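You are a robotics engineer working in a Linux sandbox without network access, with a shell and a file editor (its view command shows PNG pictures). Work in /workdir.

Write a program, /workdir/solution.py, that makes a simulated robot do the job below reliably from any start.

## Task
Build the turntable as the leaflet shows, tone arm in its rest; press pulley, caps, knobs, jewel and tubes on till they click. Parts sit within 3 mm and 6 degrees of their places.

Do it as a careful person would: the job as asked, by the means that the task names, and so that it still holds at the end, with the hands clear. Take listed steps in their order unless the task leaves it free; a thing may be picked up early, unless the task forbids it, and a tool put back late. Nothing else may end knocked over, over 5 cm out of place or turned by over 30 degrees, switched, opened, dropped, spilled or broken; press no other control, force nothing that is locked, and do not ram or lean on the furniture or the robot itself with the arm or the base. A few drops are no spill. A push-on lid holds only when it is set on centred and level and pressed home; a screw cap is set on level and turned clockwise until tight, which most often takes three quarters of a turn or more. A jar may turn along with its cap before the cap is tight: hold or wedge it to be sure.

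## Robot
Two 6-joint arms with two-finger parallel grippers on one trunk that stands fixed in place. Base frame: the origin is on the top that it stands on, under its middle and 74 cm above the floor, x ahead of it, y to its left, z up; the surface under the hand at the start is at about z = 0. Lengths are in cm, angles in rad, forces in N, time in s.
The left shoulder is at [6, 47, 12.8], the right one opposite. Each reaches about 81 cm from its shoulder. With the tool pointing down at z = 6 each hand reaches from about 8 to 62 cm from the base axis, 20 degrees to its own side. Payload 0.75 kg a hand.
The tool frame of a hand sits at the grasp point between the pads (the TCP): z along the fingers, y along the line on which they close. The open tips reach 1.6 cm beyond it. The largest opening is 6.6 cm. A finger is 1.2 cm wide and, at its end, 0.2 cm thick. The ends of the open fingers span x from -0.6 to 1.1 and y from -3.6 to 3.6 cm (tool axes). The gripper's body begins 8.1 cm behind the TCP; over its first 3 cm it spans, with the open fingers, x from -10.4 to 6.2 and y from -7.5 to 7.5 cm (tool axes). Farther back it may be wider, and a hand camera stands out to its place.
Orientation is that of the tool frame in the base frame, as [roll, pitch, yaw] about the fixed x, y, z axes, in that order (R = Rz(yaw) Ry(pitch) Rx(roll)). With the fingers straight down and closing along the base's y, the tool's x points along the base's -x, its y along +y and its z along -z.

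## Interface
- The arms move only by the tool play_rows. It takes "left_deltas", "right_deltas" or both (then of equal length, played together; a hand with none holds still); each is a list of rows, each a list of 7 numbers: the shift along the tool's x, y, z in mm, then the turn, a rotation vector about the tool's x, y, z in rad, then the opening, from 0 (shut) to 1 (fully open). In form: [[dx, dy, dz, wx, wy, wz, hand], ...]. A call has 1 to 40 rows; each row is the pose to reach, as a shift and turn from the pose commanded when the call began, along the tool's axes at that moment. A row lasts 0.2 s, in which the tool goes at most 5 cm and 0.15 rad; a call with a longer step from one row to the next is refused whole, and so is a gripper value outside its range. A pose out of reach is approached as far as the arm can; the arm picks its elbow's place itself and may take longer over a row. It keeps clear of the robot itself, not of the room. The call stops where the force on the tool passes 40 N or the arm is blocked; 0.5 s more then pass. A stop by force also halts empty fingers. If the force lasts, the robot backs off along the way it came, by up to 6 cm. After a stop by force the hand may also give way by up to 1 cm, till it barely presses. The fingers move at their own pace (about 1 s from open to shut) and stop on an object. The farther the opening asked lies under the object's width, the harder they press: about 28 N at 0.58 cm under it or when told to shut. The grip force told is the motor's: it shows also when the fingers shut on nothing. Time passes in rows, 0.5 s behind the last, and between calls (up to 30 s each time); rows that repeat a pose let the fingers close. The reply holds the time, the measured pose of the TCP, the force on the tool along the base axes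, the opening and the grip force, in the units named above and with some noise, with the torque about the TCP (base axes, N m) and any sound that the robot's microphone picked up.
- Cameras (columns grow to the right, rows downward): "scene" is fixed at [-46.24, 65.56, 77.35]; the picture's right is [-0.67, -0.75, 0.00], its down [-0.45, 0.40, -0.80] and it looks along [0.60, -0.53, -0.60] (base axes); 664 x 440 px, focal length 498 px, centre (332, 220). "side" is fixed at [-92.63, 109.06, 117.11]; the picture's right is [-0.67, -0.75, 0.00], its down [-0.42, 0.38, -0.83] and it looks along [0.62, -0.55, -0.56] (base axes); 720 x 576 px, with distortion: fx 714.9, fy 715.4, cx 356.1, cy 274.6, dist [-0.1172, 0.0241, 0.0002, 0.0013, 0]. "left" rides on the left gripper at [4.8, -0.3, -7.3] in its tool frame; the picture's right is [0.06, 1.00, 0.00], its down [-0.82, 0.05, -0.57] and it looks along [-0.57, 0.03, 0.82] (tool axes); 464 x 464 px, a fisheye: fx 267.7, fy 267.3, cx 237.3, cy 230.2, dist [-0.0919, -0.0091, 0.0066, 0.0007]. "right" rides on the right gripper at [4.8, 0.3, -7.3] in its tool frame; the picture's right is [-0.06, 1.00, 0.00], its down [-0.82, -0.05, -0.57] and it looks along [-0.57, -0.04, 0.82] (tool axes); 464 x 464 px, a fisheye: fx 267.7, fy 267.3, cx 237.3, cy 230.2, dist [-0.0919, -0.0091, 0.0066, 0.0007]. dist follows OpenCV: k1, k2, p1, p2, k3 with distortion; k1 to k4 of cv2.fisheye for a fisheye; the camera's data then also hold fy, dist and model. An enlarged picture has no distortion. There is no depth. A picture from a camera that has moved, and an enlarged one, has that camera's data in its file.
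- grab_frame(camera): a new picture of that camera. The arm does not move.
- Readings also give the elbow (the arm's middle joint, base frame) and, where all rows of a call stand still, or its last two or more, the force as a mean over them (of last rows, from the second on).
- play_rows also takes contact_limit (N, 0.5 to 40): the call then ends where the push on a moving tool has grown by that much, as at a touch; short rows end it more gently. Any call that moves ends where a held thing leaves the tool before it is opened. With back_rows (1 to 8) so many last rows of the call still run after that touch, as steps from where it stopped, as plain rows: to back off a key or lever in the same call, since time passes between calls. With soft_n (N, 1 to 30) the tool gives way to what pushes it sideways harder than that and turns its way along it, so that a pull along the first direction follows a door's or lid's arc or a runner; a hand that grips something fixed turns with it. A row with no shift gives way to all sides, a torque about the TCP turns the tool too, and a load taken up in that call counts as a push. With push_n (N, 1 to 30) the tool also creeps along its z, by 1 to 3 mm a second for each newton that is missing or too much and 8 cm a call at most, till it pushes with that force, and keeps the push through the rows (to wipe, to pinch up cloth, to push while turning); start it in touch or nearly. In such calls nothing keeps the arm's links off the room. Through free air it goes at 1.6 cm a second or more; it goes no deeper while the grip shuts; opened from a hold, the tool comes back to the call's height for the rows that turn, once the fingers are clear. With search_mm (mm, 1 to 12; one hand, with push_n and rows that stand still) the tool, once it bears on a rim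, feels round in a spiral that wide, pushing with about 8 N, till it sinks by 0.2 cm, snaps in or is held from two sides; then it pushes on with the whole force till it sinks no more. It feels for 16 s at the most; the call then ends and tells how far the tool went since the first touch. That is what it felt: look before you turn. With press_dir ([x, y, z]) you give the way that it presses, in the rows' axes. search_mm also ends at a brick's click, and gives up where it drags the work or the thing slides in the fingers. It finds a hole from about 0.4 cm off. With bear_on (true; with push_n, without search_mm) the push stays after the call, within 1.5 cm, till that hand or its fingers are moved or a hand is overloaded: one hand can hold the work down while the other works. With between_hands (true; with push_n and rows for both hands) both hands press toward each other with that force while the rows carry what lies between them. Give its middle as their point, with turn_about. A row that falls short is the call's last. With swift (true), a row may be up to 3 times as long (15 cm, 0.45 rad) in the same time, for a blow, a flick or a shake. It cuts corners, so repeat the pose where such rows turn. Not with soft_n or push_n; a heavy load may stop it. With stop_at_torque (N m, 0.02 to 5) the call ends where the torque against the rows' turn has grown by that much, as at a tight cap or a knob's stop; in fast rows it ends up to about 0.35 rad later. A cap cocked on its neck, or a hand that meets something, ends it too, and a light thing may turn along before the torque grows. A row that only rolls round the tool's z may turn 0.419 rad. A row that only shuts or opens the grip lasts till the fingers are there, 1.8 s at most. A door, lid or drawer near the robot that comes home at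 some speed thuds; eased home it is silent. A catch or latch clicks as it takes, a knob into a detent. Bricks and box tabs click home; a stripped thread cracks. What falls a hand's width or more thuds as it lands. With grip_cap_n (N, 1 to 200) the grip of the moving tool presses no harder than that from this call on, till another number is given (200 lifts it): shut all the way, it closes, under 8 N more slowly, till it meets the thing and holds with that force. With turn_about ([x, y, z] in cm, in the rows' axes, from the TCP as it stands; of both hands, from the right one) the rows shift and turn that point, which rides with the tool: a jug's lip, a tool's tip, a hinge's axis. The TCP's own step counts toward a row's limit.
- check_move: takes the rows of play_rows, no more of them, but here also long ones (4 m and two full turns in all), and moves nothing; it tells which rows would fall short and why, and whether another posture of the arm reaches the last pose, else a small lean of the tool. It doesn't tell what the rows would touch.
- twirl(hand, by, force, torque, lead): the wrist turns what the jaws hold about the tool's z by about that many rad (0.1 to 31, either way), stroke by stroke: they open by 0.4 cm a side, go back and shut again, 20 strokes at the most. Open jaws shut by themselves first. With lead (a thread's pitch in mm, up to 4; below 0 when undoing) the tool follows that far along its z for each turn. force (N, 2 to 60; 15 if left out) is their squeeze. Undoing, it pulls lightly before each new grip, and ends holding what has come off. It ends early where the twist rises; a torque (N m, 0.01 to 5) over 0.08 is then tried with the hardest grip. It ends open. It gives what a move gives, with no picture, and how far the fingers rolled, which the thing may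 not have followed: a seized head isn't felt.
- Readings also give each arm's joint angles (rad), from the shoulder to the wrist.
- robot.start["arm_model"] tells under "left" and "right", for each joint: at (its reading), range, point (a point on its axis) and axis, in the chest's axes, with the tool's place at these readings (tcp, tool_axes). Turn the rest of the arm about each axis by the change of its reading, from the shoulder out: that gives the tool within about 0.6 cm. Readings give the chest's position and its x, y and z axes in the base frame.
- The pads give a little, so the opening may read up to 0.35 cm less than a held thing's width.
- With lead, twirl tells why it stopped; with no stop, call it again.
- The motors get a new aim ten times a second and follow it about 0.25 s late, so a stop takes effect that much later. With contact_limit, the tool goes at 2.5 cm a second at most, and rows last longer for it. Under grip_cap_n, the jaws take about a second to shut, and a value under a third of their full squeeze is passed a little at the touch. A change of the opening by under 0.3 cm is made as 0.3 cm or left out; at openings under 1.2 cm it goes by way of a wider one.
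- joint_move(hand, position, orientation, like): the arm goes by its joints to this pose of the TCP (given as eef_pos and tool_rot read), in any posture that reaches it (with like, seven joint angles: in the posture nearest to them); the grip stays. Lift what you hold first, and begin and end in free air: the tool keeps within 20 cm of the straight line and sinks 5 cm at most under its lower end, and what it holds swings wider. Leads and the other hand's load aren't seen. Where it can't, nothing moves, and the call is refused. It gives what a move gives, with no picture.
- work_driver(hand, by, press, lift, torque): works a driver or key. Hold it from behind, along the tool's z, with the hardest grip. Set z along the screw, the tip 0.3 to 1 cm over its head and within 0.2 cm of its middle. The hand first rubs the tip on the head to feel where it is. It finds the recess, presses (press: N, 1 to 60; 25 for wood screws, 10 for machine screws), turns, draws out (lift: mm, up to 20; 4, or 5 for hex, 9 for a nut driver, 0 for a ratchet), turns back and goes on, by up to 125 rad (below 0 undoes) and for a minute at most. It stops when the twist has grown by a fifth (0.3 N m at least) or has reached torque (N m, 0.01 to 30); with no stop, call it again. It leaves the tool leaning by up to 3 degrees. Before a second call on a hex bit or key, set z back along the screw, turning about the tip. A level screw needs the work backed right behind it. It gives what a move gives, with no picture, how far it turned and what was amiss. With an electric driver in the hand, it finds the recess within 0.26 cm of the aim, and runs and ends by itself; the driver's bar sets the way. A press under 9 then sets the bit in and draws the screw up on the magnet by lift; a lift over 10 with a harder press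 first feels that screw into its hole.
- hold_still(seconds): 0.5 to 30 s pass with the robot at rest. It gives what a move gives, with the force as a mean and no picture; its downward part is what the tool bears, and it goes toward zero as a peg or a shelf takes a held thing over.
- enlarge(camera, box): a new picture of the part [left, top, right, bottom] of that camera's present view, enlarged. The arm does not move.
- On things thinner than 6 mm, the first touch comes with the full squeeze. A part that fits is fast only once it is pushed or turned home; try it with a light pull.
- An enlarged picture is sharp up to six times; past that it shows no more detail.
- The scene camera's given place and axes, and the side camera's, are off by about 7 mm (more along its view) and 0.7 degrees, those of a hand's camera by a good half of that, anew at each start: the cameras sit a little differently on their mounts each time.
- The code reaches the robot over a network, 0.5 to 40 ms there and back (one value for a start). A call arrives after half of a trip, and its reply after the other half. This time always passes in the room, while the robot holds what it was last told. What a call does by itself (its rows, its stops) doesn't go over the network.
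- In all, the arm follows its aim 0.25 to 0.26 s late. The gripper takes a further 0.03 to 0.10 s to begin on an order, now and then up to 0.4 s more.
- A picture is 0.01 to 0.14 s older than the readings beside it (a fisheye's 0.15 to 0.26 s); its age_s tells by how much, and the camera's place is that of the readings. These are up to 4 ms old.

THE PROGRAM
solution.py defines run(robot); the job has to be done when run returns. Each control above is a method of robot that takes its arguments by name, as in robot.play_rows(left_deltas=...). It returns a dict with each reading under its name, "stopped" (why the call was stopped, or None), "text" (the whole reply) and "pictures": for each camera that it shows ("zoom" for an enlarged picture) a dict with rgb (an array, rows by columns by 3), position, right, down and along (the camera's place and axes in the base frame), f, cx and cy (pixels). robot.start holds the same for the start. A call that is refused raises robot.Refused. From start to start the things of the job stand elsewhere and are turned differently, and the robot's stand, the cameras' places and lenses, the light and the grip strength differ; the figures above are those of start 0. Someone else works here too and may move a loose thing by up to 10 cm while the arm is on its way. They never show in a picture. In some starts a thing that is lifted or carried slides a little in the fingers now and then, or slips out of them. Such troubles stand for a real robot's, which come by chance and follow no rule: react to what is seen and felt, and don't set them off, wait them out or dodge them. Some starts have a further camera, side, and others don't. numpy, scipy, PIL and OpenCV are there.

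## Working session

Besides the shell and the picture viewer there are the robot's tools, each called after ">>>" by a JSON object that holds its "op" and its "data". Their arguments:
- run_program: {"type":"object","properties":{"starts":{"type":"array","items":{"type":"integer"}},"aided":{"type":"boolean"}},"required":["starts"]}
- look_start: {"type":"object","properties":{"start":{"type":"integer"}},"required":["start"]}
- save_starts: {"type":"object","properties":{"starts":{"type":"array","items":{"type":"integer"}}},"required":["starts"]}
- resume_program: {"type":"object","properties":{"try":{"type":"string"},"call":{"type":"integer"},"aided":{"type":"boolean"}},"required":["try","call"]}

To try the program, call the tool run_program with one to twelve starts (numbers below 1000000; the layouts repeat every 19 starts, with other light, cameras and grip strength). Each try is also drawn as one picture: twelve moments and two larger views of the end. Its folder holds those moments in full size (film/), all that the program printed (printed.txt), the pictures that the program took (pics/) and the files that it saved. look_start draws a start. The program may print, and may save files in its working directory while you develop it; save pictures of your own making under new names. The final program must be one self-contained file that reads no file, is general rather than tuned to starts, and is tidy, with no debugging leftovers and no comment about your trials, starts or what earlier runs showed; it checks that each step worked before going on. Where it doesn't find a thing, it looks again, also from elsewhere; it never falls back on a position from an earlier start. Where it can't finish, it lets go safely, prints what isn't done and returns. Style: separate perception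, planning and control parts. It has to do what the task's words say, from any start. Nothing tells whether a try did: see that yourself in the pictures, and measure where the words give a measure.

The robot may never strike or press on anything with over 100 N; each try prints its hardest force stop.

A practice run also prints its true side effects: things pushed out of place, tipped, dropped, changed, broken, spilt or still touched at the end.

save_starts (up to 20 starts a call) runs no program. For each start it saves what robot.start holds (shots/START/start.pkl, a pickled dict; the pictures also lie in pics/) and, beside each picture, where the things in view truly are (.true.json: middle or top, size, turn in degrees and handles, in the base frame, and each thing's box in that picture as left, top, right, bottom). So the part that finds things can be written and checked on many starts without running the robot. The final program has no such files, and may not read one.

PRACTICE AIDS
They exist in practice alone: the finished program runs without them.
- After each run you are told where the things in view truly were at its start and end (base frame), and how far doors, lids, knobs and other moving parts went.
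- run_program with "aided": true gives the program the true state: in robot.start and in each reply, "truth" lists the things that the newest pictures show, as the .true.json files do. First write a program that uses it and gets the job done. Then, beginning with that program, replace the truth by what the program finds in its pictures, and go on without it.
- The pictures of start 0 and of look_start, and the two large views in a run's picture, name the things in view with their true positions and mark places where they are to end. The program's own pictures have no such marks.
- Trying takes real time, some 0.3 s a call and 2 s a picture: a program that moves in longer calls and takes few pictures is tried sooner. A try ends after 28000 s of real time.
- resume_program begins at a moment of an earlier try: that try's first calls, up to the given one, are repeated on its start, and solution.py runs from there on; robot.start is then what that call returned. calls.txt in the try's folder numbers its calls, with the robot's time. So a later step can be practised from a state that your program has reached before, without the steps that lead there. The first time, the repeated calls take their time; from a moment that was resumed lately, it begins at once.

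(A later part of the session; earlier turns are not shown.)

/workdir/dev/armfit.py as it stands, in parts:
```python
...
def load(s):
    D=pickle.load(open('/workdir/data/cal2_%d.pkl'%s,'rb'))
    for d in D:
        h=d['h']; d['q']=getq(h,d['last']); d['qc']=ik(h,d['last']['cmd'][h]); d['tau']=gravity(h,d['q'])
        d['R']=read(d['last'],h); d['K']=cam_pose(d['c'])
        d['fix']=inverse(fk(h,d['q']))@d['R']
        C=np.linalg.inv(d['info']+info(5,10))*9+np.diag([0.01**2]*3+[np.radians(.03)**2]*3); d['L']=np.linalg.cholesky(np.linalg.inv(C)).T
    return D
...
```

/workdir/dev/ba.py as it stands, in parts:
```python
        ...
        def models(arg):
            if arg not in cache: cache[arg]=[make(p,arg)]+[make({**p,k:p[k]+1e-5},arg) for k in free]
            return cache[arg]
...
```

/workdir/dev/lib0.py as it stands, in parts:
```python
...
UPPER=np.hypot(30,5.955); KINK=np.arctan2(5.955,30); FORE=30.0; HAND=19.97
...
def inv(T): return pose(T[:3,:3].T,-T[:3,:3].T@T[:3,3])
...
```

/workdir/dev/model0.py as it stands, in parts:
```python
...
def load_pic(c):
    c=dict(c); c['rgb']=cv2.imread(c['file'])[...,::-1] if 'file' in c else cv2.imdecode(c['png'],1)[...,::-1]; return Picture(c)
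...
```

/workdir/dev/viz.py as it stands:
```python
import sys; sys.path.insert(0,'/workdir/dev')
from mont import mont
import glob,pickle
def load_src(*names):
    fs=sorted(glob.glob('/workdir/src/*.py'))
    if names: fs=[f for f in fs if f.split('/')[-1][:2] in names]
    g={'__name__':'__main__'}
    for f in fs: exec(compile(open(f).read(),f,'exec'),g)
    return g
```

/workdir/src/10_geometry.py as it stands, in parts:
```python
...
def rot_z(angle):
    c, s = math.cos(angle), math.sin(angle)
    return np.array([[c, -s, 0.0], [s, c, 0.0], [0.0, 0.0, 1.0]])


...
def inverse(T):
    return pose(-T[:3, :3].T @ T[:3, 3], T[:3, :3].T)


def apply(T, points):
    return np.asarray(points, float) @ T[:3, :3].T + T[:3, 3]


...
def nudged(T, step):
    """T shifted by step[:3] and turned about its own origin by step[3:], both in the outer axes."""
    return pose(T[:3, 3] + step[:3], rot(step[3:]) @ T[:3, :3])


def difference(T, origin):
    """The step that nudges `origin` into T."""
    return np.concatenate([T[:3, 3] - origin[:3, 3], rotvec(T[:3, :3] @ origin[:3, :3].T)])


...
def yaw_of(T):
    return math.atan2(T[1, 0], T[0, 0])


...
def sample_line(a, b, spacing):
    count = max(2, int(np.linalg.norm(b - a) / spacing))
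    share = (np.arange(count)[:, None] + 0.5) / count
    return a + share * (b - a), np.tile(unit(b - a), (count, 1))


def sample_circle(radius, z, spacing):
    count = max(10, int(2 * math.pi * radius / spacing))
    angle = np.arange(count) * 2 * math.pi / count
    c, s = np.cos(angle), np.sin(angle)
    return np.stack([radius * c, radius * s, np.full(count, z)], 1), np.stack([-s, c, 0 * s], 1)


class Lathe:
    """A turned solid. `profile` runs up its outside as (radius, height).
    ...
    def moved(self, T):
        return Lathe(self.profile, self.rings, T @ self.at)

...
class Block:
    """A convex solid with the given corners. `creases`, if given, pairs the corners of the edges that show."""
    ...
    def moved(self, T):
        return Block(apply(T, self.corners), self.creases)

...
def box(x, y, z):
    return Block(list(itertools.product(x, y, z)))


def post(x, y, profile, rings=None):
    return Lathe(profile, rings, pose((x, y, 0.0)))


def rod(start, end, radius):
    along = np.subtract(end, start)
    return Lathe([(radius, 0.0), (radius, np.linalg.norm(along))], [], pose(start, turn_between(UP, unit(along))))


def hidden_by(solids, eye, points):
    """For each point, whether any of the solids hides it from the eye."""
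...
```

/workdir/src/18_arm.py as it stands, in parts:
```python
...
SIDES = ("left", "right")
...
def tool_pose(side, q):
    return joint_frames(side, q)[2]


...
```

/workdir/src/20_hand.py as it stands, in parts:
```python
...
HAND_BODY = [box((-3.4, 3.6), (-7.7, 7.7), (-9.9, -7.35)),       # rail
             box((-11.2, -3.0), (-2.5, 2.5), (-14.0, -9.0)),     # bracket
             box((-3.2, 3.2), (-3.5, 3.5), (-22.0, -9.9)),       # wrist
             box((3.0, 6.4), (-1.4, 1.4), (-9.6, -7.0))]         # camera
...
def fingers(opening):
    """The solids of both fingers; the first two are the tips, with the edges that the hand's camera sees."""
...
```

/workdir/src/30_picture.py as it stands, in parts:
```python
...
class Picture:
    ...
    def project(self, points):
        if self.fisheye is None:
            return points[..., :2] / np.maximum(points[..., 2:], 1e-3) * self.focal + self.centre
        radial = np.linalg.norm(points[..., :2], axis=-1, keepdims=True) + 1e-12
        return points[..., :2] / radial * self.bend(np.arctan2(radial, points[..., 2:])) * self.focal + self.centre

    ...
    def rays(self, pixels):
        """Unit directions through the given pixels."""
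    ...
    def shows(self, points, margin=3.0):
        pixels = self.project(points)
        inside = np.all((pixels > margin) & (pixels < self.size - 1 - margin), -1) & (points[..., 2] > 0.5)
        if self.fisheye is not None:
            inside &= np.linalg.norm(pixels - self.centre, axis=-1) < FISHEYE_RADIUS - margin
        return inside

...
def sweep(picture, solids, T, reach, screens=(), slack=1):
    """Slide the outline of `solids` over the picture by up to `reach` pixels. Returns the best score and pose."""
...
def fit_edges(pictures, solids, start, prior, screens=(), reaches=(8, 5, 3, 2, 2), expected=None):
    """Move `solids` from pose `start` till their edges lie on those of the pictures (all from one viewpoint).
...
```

View /tmp/a.png

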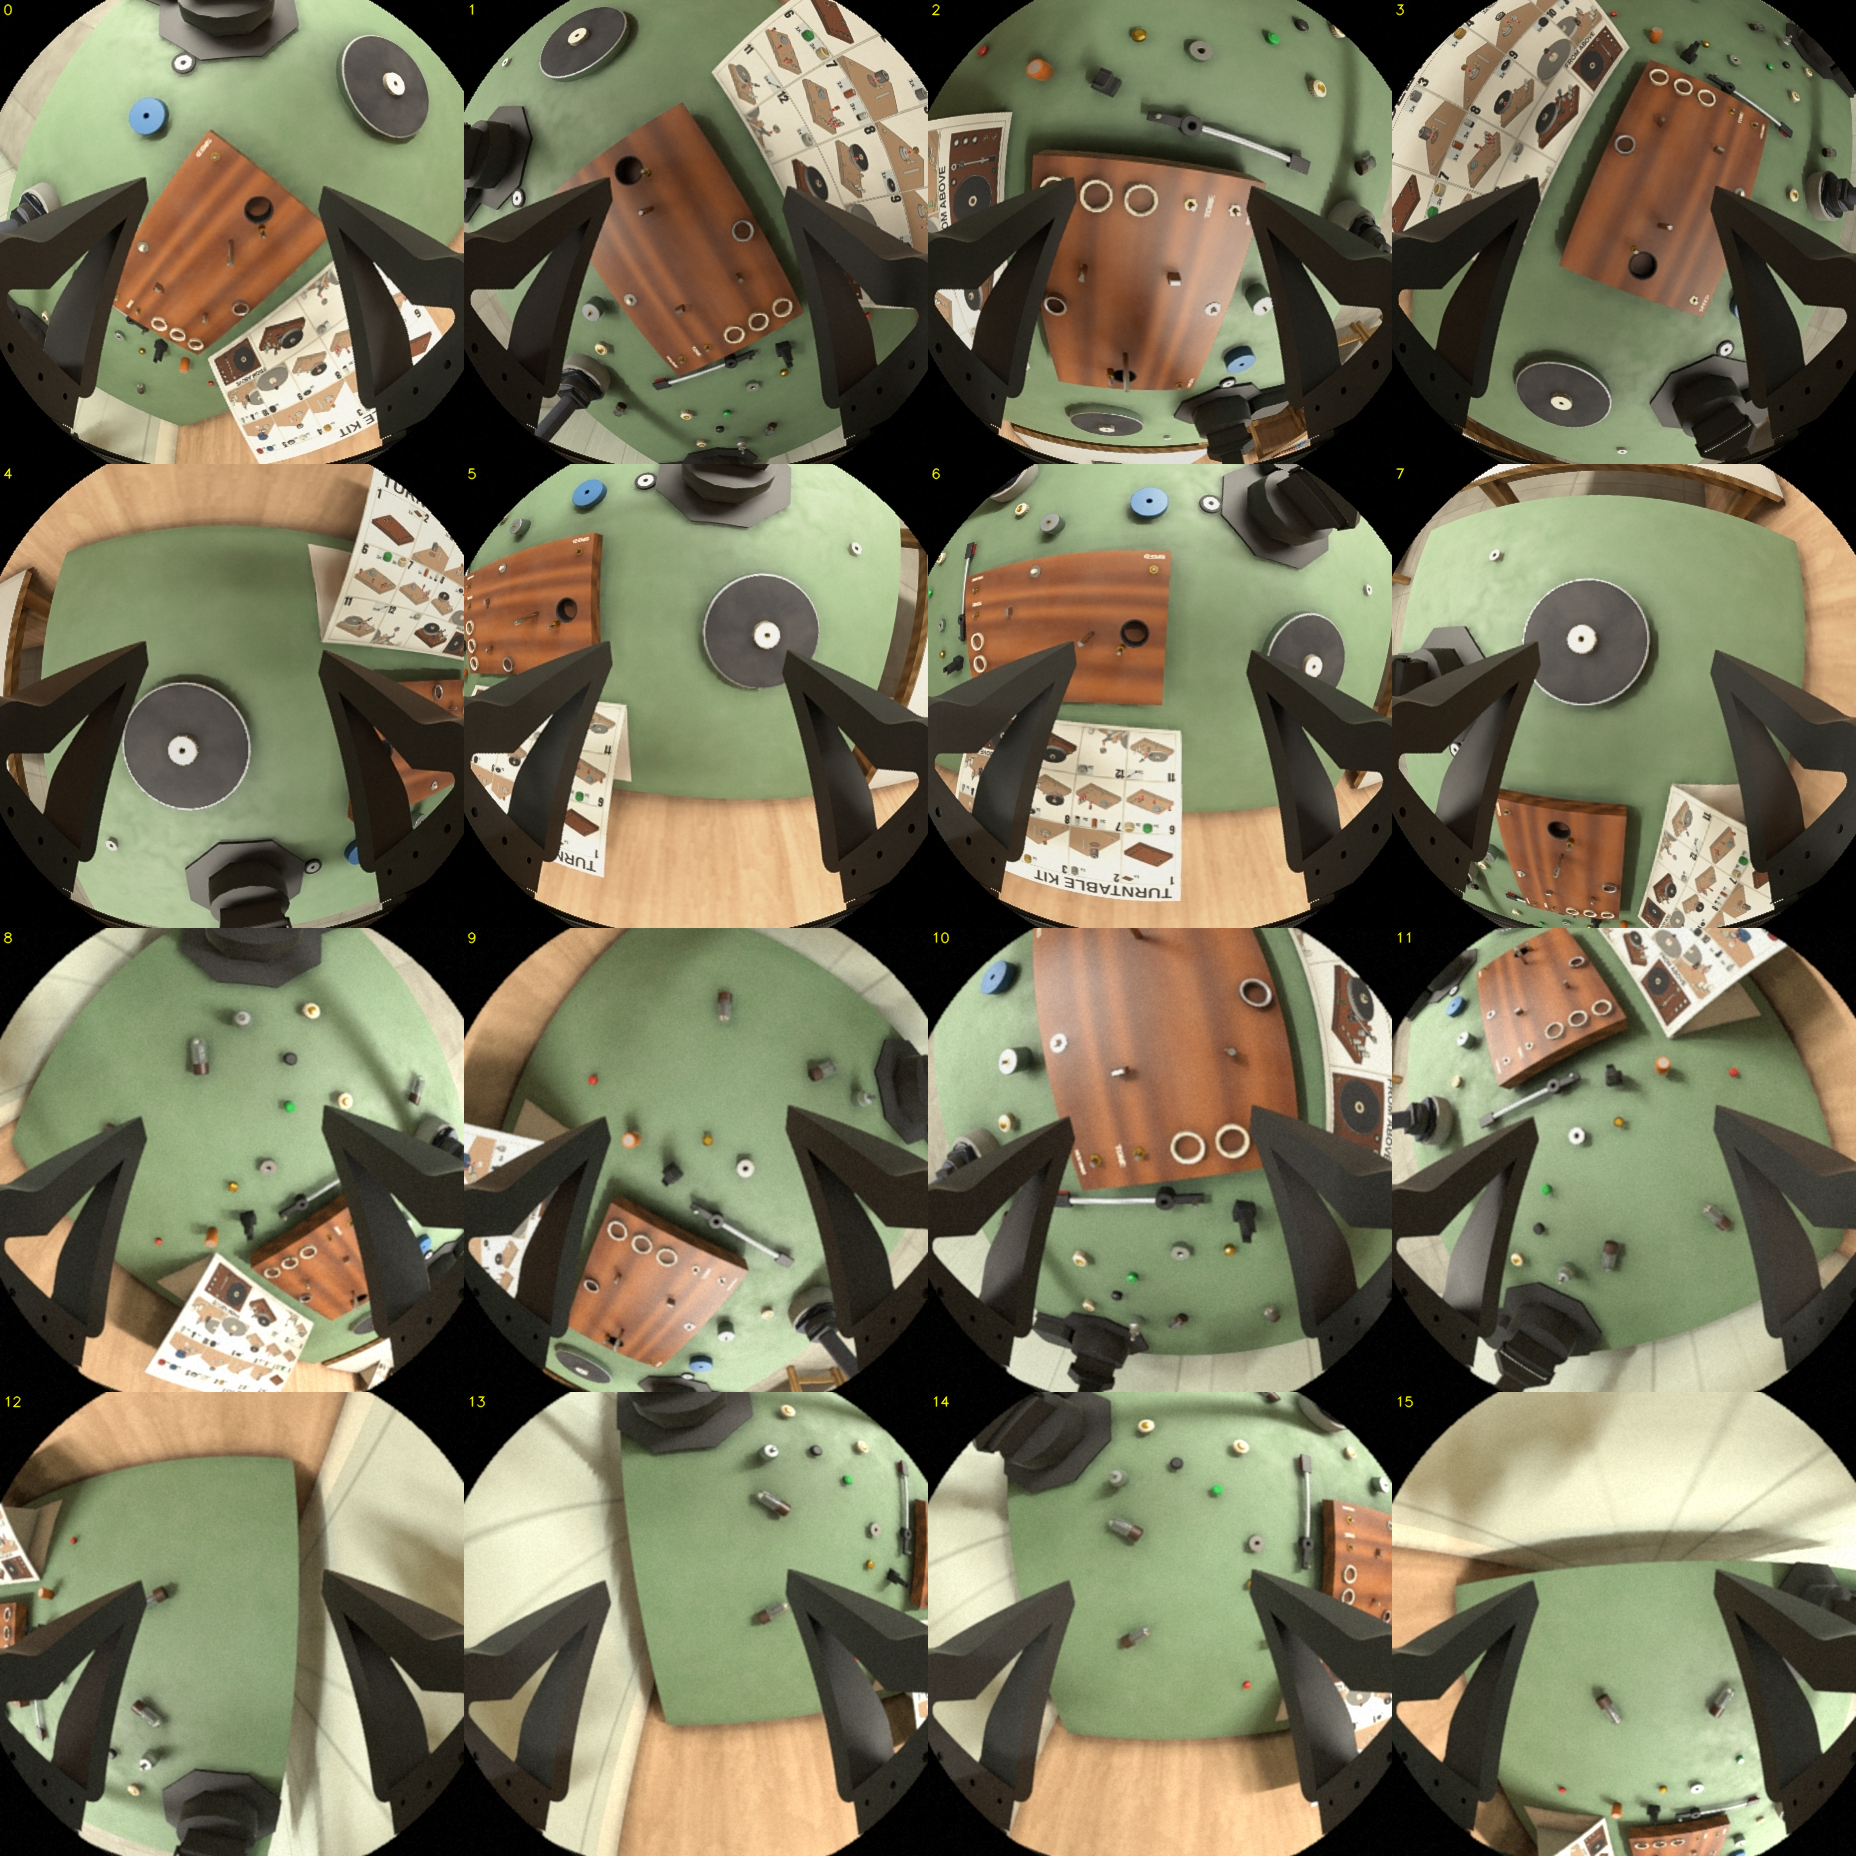

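```bash
cd /workdir
cat > src/15_kit.py <<'EOF'
# =============================================================================
# The kit: shapes of the plinth and the parts (cm), and the leaflet's steps
# =============================================================================

DECK_HEIGHT = 4.6     # the plinth's frame lies in the middle of its deck


def pin(x, y, radius, foot, top):
    tip = max(radius - 0.12, radius * 2 / 3)
    return post(x, y, [(radius, foot), (radius, top - 0.22), (tip, top)], [(radius, foot), (tip, top)])


def socket(x, y, outer, inner, height):
    return post(x, y, [(outer, 0.0), (outer, height - 0.13)], [(outer, 0.0), (outer, height), (inner, height - 0.12)])


def knob_shaft(x, y):
    corners = [(x + 0.605 * math.sin(k * math.pi / 3), y + 0.605 * math.cos(k * math.pi / 3), z)
               for k in range(6) for z in (0.0, 0.21)]
    return [Block(corners), pin(x, y, 0.3, 0.21, 1.2)]


WELL, IDLER_PIN, SPINDLE = (-12.82, 0.5), (-11.14, 2.45), (-7.0, 0.5)
LAMP, CAPACITOR_RING, PILLAR_PIN, REST_PEG = (1.8, -9.0), (1.2, 8.8), (6.2, 5.5), (6.2, -3.5)
KNOB_SHAFTS = [(-14.9, -8.3), (13.8, -3.8), (13.8, -8.2)]
TUBE_SOCKETS = [(13.8, 8.5), (13.8, 4.6), (13.8, 0.7)]

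PLINTH = [box((-17.0, 17.0), (-11.0, 11.0), (-3.72, 0.0)),
          post(*WELL, [(1.97, -0.1), (1.97, 0.02)], [(1.97, 0.025)]),
          post(*IDLER_PIN, [(0.5, 0.0), (0.5, 1.4)]), pin(*IDLER_PIN, 0.3, 1.4, 3.0),
          pin(*SPINDLE, 0.36, 0.0, 6.32),
          post(*LAMP, [(0.9, 0.0), (0.9, 0.23)], [(0.9, 0.23)]), pin(*LAMP, 0.4, 0.23, 1.03),
          socket(*CAPACITOR_RING, 1.325, 1.037, 1.0), pin(*PILLAR_PIN, 0.4, 0.0, 2.2),
          Block([(REST_PEG[0] + i * x, REST_PEG[1] + j * y, z) for i in (-1, 1) for j in (-1, 1)
                 for x, y, z in ((0.3, 0.6, 0.0), (0.3, 0.6, 1.41), (0.176, 0.475, 1.62))]),
          *[solid for shaft in KNOB_SHAFTS for solid in knob_shaft(*shaft)],
          *[socket(*place, 1.428, 1.14, 0.7) for place in TUBE_SOCKETS]]


def wheel(radius, height, bore, *marks, chamfer=0.06):
    side = [(radius, chamfer), (radius, height - chamfer), (radius - chamfer, height)]
    return [Lathe([(radius - chamfer, 0.0), *side], side + [(r, height) for r in (bore, *marks)])]


def cap(radius, shoulder, crown, height, *marks):
    profile = [(radius, 0.0), (radius, shoulder), (crown, height)]
    return [Lathe(profile, profile + [(r, height) for r in marks])]


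def band(colour, radius, height):
    """A circle of points where a part has this colour."""
    return colour, sample_circle(radius + 0.005, height + 0.005, 0.35)[0]


def stripe(colour, start, end):
    return colour, sample_line(np.array(start), np.array(end), 0.25)[0]


@dataclass(eq=False)
class Kind:
    """A kind of part. Its frame lies at its foot, z up along the axis by which it is fitted."""
    name: str
    solids: list
    paint: list
    width: float        # across the place where it is held
    hold: tuple         # lowest and highest place on its axis for the fingertips
    turns: int = 0      # 0 if it is round, else how many ways round look the same


MOTOR = Kind("motor",
             [Lathe([(1.5, 0.0), (1.6, 0.1), (1.6, 3.3), (1.5, 3.4)], [(1.6, 0.1), (1.6, 3.3), (1.5, 3.4), (0.42, 3.42)]),
              pin(0, 0, 0.2, 3.4, 4.6)],
             [band("steel", 1.2, 3.4), band("steel", 0.7, 3.4), band("brass", 0.3, 3.42)], 3.2, (2.6, 2.9))
PULLEY = Kind("motor pulley", cap(0.75, 1.0, 0.45, 1.3),
              [band("brass", 0.25, 1.3), band("brass", 0.6, 1.15)], 1.5, (0.3, 0.6))
IDLER = Kind("idler wheel", wheel(1.74, 0.9, 0.435, 1.2),
             [band("steel", 0.8, 0.9), band("black", 1.46, 0.9)], 3.48, (0.25, 0.5))
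BEARING = Kind("thrust bearing", wheel(1.1, 1.2, 0.495),
               [band("white", 0.77, 1.2), band("cream", 1.1, 0.7)], 2.2, (0.3, 0.7))
DRUM = Kind("drive drum", wheel(2.7, 2.5, 0.495, chamfer=0.1),
            [band("blue", 1.0, 2.5), band("blue", 2.2, 2.5)], 5.4, (1.2, 1.8))
IDLER_CAP = Kind("idler cap", cap(0.7, 0.75, 0.4, 1.05),
                 [band("red", 0.2, 1.05), band("red", 0.55, 0.9)], 1.4, (0.22, 0.45))
JEWEL = Kind("lamp jewel", cap(0.8, 1.1, 0.5, 1.4),
             [band("green", 0.25, 1.4), band("green", 0.65, 1.25)], 1.6, (0.3, 0.7))
KNOB = Kind("knob", cap(1.16, 1.42, 0.86, 1.72, 0.7),
            [band("brass", 0.4, 1.75), band("cream", 1.0, 1.58), band("cream", 1.16, 0.9)], 2.3, (0.4, 1.0))
CAPACITOR = Kind("capacitor",
                 [Lathe([(0.9, 0.0), (1.0, 0.1), (1.0, 3.7), (0.9, 3.8)], [(1.0, 0.1), (0.9, 3.8), (0.7, 3.8)])],
                 [band("white", 0.4, 3.8), band("orange", 0.82, 3.8), band("orange", 1.0, 3.0), band("orange", 1.0, 2.0)],
                 2.0, (1.8, 2.8))
TUBE = Kind("tube",
            [Lathe([(1.0, 0.0), (1.1, 0.15), (1.1, 1.6), (1.06, 1.6), (1.06, 4.4), (0.76, 5.0), (0.3, 5.3)],
                   [(1.0, 0.0), (1.1, 1.6)])],
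            [band("brown", 1.1, 0.5), band("brown", 1.1, 1.15), band("glass", 1.06, 2.4), band("glass", 1.06, 3.4)],
            2.12, (2.0, 3.4))
PLATTER = Kind("platter",
               [Lathe([(9.0, 0.0), (9.0, 2.4), (8.9, 2.5), (1.9, 2.5), (1.9, 3.72), (1.82, 3.8)],
                      [(9.0, 2.4), (8.73, 2.5), (1.9, 2.51), (1.9, 3.72), (0.495, 3.8)])],
               [band("cream", 1.2, 3.8), band("slate", 3.5, 2.5), band("slate", 8.0, 2.5)], 3.8, (2.8, 3.1))
SPINDLE_CAP = Kind("spindle cap", cap(0.96, 1.05, 0.66, 1.35),
                   [band("black", 0.35, 1.35), band("black", 0.8, 1.2)], 1.92, (0.3, 0.7))
REST = Kind("arm rest",
            [box((-0.94, 0.94), (-1.2, 1.2), (0.0, 2.05)), box((-0.8, 0.8), (-0.56, 0.56), (2.05, 4.8)),
             *[Block([(side * x, y, z) for y in (-0.56, 0.56)
                      for x, z in ((0.5, 4.8), (0.8, 4.8), (0.8, 5.82), (0.5, 5.5))]) for side in (1, -1)]],
            [stripe("black", (x, y, 2.1), (x, y, 4.7)) for x, y in ((0.81, 0), (-0.81, 0), (0, 0.57), (0, -0.57))]
            + [stripe("black", (-0.6, y, z), (0.6, y, z)) for y, z in ((0.9, 2.06), (-0.9, 2.06), (0.0, 4.81))],
            1.6, (3.0, 4.0), turns=2)
PILLAR = Kind("arm pillar",
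              [Lathe([(1.3, 0.0), (1.3, 2.4), (0.9, 3.0), (0.9, 3.98)], [(1.3, 0.05), (1.3, 2.4), (0.9, 3.98)]),
               pin(0, 0, 0.35, 3.98, 5.78)],
              [band("steel", 0.63, 3.98), band("steel", 0.08, 5.78)], 2.6, (1.0, 1.8))
TONE_ARM = Kind("tone arm",
                [Lathe([(1.07, 0.0), (1.07, 2.0)], [(1.07, 0.02), (1.07, 2.0), (0.48, 2.0)]),
                 box((-0.5, 0.5), (0.85, 4.3), (0.9, 1.6)), pin(0, 3.45, 0.3, 1.6, 3.05),
                 rod((0, -1.0, 1.3), (0, -12.1, 1.3), 0.33), box((-0.86, 0.86), (-15.25, -12.1), (1.0, 1.6)),
                 box((-0.72, 0.72), (-14.95, -12.8), (0.0, 1.0))],
                [band("black", 0.78, 2.0), stripe("black", (0, 1.3, 1.61), (0, 2.8, 1.61)),
                 stripe("steel", (0, -2.0, 1.64), (0, -11.0, 1.64)), stripe("black", (0, -12.5, 1.61), (0, -15.0, 1.61))],
                2.14, (0.5, 1.1), turns=1)
COUNTERWEIGHT = Kind("counterweight", wheel(1.25, 1.3, 0.435),
                     [band("steel", 0.8, 1.3), band("mirror", 1.25, 0.6)], 2.5, (0.3, 0.8))


@dataclass(eq=False)
class Seat:
    """Where a part belongs, in the plinth's frame."""
    kind: Kind
    place: tuple
    height: float       # of the part's foot once it is home
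    mouth: float        # of the part's foot when it first meets its pin or socket
    clicks: bool = False

    @property
    def pose(self):
        return pose((*self.place, self.height))


STEPS = [Seat(MOTOR, WELL, -2.4, 0.0),
         Seat(PULLEY, WELL, 1.3, 2.2, clicks=True),
         Seat(IDLER, IDLER_PIN, 1.4, 3.0), Seat(BEARING, SPINDLE, 0.0, 6.32),
         Seat(DRUM, SPINDLE, 1.2, 6.32), Seat(IDLER_CAP, IDLER_PIN, 2.35, 3.0, clicks=True),
         Seat(JEWEL, LAMP, 0.25, 1.03, clicks=True),
         *[Seat(KNOB, shaft, 0.25, 1.2, clicks=True) for shaft in KNOB_SHAFTS],
         Seat(CAPACITOR, CAPACITOR_RING, 0.0, 1.0),
         *[Seat(TUBE, place, 0.0, 0.7, clicks=True) for place in TUBE_SOCKETS],
         Seat(PLATTER, SPINDLE, 1.7, 4.3),
         Seat(SPINDLE_CAP, SPINDLE, 5.5, 6.32, clicks=True),
         Seat(REST, REST_PEG, 0.0, 1.62), Seat(PILLAR, PILLAR_PIN, 0.0, 2.2),
         Seat(TONE_ARM, PILLAR_PIN, 3.98, 5.78),
         Seat(COUNTERWEIGHT, (PILLAR_PIN[0], PILLAR_PIN[1] + 3.45), 5.58, 7.03)]


EOF
cat > src/35_calibration.py <<'EOF'
# =============================================================================
# Perception: calibrating the joints' zeros and the hand cameras on the plinth
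# =============================================================================

def firmness(shift, turn):
    """The information matrix of a pose known within `shift` cm and `turn` degrees (one value or three each)."""
    return np.diag(np.concatenate([np.broadcast_to(shift, 3), np.radians(np.broadcast_to(turn, 3))]) ** -2.0)


def in_axes(rotation, information):
    """An information matrix re-expressed in the frame where its own axes are the columns of `rotation`."""
    turn = np.kron(np.eye(2), rotation)
    return turn @ information @ turn.T


def camera_pose(data):
    axes = np.stack([data["right"], data["down"], data["along"]], 1)
    return pose(data["position"], Rotation.from_matrix(axes).as_matrix())


def read_pose(reply, side):
    return pose(reply[f"{side}_eef_pos"], Rotation.from_euler("xyz", reply[f"{side}_tool_rot"]).as_matrix())


class ArmModel:
    """What turns an arm's readings into true poses: the joints' zero errors and the camera's place on the hand."""

    def __init__(self, side, nominal_camera):
        self.side = side
        self.nominal_camera = nominal_camera
        self.set(np.zeros(12))

    def set(self, errors):
        self.errors = errors
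        self.camera = nudged(self.nominal_camera, errors[6:])

    def true_joints(self, read):
        return read + self.errors[:6]

    def read_joints(self, true):
        return true - self.errors[:6]

    def camera_at(self, read):
        return tool_pose(self.side, self.true_joints(read)) @ self.camera


class Calibration:
    """Fits both arms' errors, and the plinth's place, to sightings of the plinth and of the fingertips."""

    SPREAD = np.concatenate([np.radians([1.2, 0.7, 0.8, 2.5, 1.3, 3.5]), [0.35] * 3, np.radians([0.35] * 3)])

    def __init__(self, models):
        self.models = models
        self.plinth_sightings, self.finger_sightings = [], []

    @staticmethod
    def whitener(fit, play, pivot):
        """Scales a fit's miss to standard deviations, given `play` (cm, degrees) of the pose about `pivot`."""
        lever = np.eye(6)
        lever[:3, 3:] = np.cross(fit.pose[:3, 3] - pivot, np.eye(3))
        spread = 6 * np.linalg.inv(fit.information + firmness(20, 40)) + lever @ np.linalg.inv(firmness(*play)) @ lever.T
        return np.linalg.cholesky(np.linalg.inv(spread)).T

    def add_plinth(self, side, read, fit):
        tool = inverse(self.models[side].camera)[:3, 3]
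        self.plinth_sightings.append((side, read, fit.pose, self.whitener(fit, (0.07, 0.15), tool)))

    def add_fingers(self, side, fit):
        self.finger_sightings.append((side, fit.pose, self.whitener(fit, (0.03, 0.1), fit.pose[:3, 3])))

    def solve(self, plinth):
        """Updates the arms' models and returns the plinth's pose."""
        def unpack(x):
            for side, errors in zip(SIDES, x[4:].reshape(2, 12)):
                self.models[side].set(errors * self.SPREAD)
            return pose((x[0], x[1], DECK_HEIGHT + 0.1 * x[3]), rot_z(x[2]))

        def misses(x):
            at = unpack(x)
            seen = [scale @ difference(sighted, inverse(self.models[side].camera_at(read)) @ at)
                    for side, read, sighted, scale in self.plinth_sightings]
            held = [scale @ difference(sighted, inverse(self.models[side].camera))
                    for side, sighted, scale in self.finger_sightings]
            return np.concatenate([x[3:], *seen, *held])

        start = np.concatenate([plinth[:2, 3], [yaw_of(plinth), 0.0],
                                *[self.models[side].errors / self.SPREAD for side in SIDES]])
        return unpack(least_squares(misses, start, loss="soft_l1", f_scale=2.5, max_nfev=12).x)


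EOF
cat > src/38_view.py <<'EOF'
# =============================================================================
# Perception: what a hand camera sees of the table
# =============================================================================

TABLE_AREA = ((-4.0, 72.0), (-84.0, 84.0))     # where things are looked for


def tint(rgb):
    """Red and blue against green, on a log scale, so that light and shade matter little."""
    level = np.log(rgb + 6.0)
    return level[..., [0, 2]] - level[..., 1:2]


def plane_hits(eye, rays, height=0.0):
    """Where rays meet a level plane; those that do not are cut off far away."""
    return eye + rays * ((height - eye[2]) / np.minimum(rays[..., 2:], -0.02))


def inside(points, area, margin=0.0):
    (x0, x1), (y0, y1) = area
    x, y = points[..., 0], points[..., 1]
    return (x > x0 + margin) & (x < x1 - margin) & (y > y0 + margin) & (y < y1 - margin)


class View:
    """The full picture of a hand's camera, with the arm's readings at that time."""

    def __init__(self, model, read, opening, picture):
        self.model, self.read, self.opening, self.picture = model, read, opening, picture

    @property
    def side(self):
        return self.model.side

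    @property
    def camera(self):
        return self.model.camera_at(self.read)

    @property
    def hand(self):
        """The hand, as something that stands in the camera's way."""
        return fingers(round(self.opening, 2)) + HAND_BODY[:1], inverse(self.model.camera)

    def table_hits(self, picture, stride):
        """The points of the table behind a grid of pixels."""
        u, v = (np.arange(0, size, stride) + (stride - 1) / 2 for size in picture.size)
        camera = self.camera
        return plane_hits(camera[:3, 3], picture.rays(np.stack(np.meshgrid(u, v), -1)) @ camera[:3, :3].T)

    def covered(self, picture, solids, margin, stride=4):
        """The pixels where any of the solids (in the base frame) show, widened by `margin` pixels."""
        hits = self.table_hits(picture, stride)
        mask = hidden_by(solids, self.camera[:3, 3], hits.reshape(-1, 3)).reshape(hits.shape[:2]).astype(np.uint8)
        mask = cv2.resize(mask * 255, None, fx=stride, fy=stride)[:picture.size[1], :picture.size[0]] > 127
        return cv2.dilate(mask.astype(np.uint8), disc(margin)) > 0

    def clear(self, picture, margin=7):
        """The pixels that look past the hand."""
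        solids, at = self.hand
        u, v = np.meshgrid(*map(np.arange, picture.size))
        lit = picture.shows(picture.rays(np.stack([u, v], -1)) * 10, 0.0)
        return lit & ~self.covered(picture, [solid.moved(self.camera @ at) for solid in solids], margin)

    def table_tint(self):
        """The commonest greenish tint over the table's area."""
        over = self.clear(self.picture) & inside(self.table_hits(self.picture, 1), TABLE_AREA, 8.0)
        tints = tint(self.picture.smooth[over])
        tints = tints[tints[:, 0] < 0.05]
        middle = np.median(tints, 0) if len(tints) else np.zeros(2)
        for width in (0.2, 0.1, 0.07):
            near = tints[np.linalg.norm(tints - middle, axis=1) < width]
            middle = near.mean(0) if len(near) else middle
        return middle

    def from_above(self, image, area, cell, height=0.0):
        """An image of the full picture's size laid out on a level plane: rows along x, columns along y."""
        x, y = (np.arange(low, high, cell) for low, high in area)
        points = np.stack(np.broadcast_arrays(x[:, None], y[None, :], height), -1)
        local = apply(inverse(self.camera), points)
        pixels = np.where(self.picture.shows(local)[..., None], self.picture.project(local), -10.0)
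        return cv2.remap(image.astype(np.float32), pixels.astype(np.float32), None, cv2.INTER_LINEAR)


def disc(radius):
    return cv2.getStructuringElement(cv2.MORPH_ELLIPSE, (2 * int(radius) + 1,) * 2)


def sight_fingers(view, pictures):
    """Where the fingertips show: the tool's pose in the camera's frame."""
    solids, expected = fingers(round(view.opening, 2))[:2], inverse(view.model.camera)
    start = sweep(pictures[0], solids, expected, 0.9 * pictures[0].scale(expected[:3, 3]), slack=3)[1]
    start = pose(start[:3, 3], expected[:3, :3])
    return fit_edges(pictures, solids, start, firmness(0.35, 0.35), reaches=(12, 8, 5, 3, 2, 2), expected=expected)


def sight_plinth(view, solids, plinth, doubt, screens=()):
    """Fit the plinth near the pose `plinth`, which may be off by `doubt` cm."""
    picture, screens = view.picture, [view.hand, *screens]
    expected = inverse(view.camera) @ plinth
    pixels = doubt * picture.scale(expected[:3, 3])
    starts = [expected @ pose(rotation=rot_z(turn)) for turn in np.radians([0, -3, 3, -6, 6]) if abs(turn) < 0.04 * doubt]
    swept = sorted((sweep(picture, solids, start, pixels, screens, slack=3) for start in starts), key=lambda s: -s[0])
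    fits = [fit_edges([picture], solids, start, firmness(doubt, 1.5 * doubt), screens, (10, 8, 6, 4, 3, 2, 2))
            for _, start in swept[:2]]
    return max(fits, key=lambda fit: fit.support)


def discover_plinth(view):
    """Look for the plinth's wooden deck anywhere on the table. Returns the best fit."""
    cell, area = 0.5, ((-6.0, 66.0), (-50.0, 50.0))
    wood = (tint(view.picture.smooth) - view.table_tint())[..., 0] > 0.45
    votes = view.from_above(np.where(wood, 1.0, -1.0) * view.clear(view.picture), area, cell, DECK_HEIGHT)
    x, y = np.meshgrid(*[np.arange(-25.0, 25.1, cell)] * 2, indexing="ij")
    best = (-np.inf, None)
    for yaw in np.radians(np.arange(0, 180, 4)):
        out = np.maximum(np.abs(x * math.cos(yaw) + y * math.sin(yaw)) - 17, np.abs(y * math.cos(yaw) - x * math.sin(yaw)) - 11)
        scores = cv2.filter2D(votes, -1, (out < 0) - 0.5 * ((out > 0) & (out < 4)), borderType=cv2.BORDER_CONSTANT)
        i, j = np.unravel_index(np.argmax(scores), scores.shape)
        if scores[i, j] > best[0]:
            best = scores[i, j], pose((area[0][0] + i * cell, area[1][0] + j * cell, DECK_HEIGHT), rot_z(yaw))
    return max((sight_plinth(view, PLINTH, best[1] @ pose(rotation=rot_z(turn)), 3.0) for turn in (0, math.pi)),
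               key=lambda fit: fit.support)


EOF
cat > dev/sv.py <<'EOF'
exec(open('/workdir/dev/ba.py').read())
import json,truths
def load_views(s,run='010'):
    V=pickle.load(open(f'/workdir/runs/{run}_start{s}/log.pkl','rb')); st=pickle.load(open(f'/workdir/shots/{s}/start.pkl','rb'))
    M={h:ArmModel(h,inverse(read_pose(st,h))@camera_pose(st['pictures'][h])) for h in SIDES}
    views=[View(M[v['h']],v['q'],v['op'],load_pic(v['c'])) for v in V]
    for v,w in zip(views,V): v.other=w['other']
    return M,views
EOF
cat > /tmp/f3.py <<'EOF'
exec(open('/workdir/dev/sv.py').read())
import time
res={}
for s in (0,1,3,7,14,18):
    M,V=load_views(s); t=truths.load(s)[0]; Wt=pose([*t['centre'][:2],4.6],rot_z(np.radians(t['yaw']))); out=''
    t0=time.time()
    for v in V:
        f=discover_plinth(v); d=difference(v.camera@f.pose,Wt); out+=' %.2f/%d%s'%(f.support,f.count,'' if np.linalg.norm(d[:3])<6 and abs(d[5])<.2 else 'X')
    print(s,out,'%.1f'%((time.time()-t0)/16),V[0].table_tint(),V[8].table_tint())
EOF
python3 /tmp/f3.py
```

```text
0  0.51/606 0.48/461 0.47/873 0.49/537 0.29/97X 0.51/391 0.51/670 0.22/490X 0.42/147 0.40/741 0.56/490 0.41/592 0.10/98X 0.09/114X 0.48/212 0.42/95X 0.7 [-0.115 -0.344] [-0.141 -0.307]
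1  0.49/652 0.50/587 0.60/875 0.53/684 0.57/30X 0.41/140 0.45/308 0.35/257 0.51/598 0.26/647 0.54/885 0.57/641 0.46/83X 0.09/250X 0.54/383 0.44/419 0.7 [-0.131 -0.262] [-0.146 -0.246]
3  0.50/657 0.55/673 0.10/729X 0.55/676 0.31/92X 0.48/410 0.50/521 0.48/586 0.40/436 0.10/461X 0.60/594 0.48/629 0.15/111X 0.39/76X 0.41/230 0.39/235 0.9 [-0.113 -0.299] [-0.125 -0.296]
7  0.56/768 0.54/606 0.67/819 0.58/681 0.31/170X 0.49/279 0.50/475 0.28/495X 0.53/508 0.11/471X 0.60/714 0.61/660 0.26/136X 0.12/283X 0.12/147X 0.45/357 0.5 [-0.098 -0.278] [-0.108 -0.277]
14  0.53/480 0.56/713 0.61/881 0.55/649 0.10/150X 0.50/169 0.53/302 0.51/215 0.56/619 0.24/599 0.62/884 0.62/641 0.28/102X 0.48/251 0.60/397 0.51/395 0.7 [-0.019 -0.364] [-0.112 -0.364]
18  0.55/768 0.50/621 0.65/779 0.55/669 0.25/221X 0.55/296 0.53/492 0.27/421X 0.45/566 0.11/453X 0.56/745 0.52/650 0.30/201X 0.46/58X 0.14/325X 0.32/61X 0.8 [-0.171 -0.221] [-0.17  -0.211]
```

```bash
cd /workdir; ls; wc -l src/*.py dev/*.py exp/*.py
```

```text
data
dev
exp
pics
runs
shots
solution.py
src
start0
   11 src/00_head.py
  226 src/10_geometry.py
  154 src/15_kit.py
   68 src/18_arm.py
   27 src/20_hand.py
  175 src/30_picture.py
   90 src/35_calibration.py
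  124 src/38_view.py
   71 src/60_control.py
   52 dev/armfit.py
   44 dev/ba.py
   77 dev/lib0.py
   28 dev/model0.py
   14 dev/mont.py
   24 dev/partfit.py
    8 dev/sv.py
   12 dev/truths.py
    9 dev/viz.py
   12 exp/e1.py
   21 exp/e2.py
   25 exp/e3.py
   36 exp/e4.py
   29 exp/e5.py
   18 exp/e6.py
 1355 total
```

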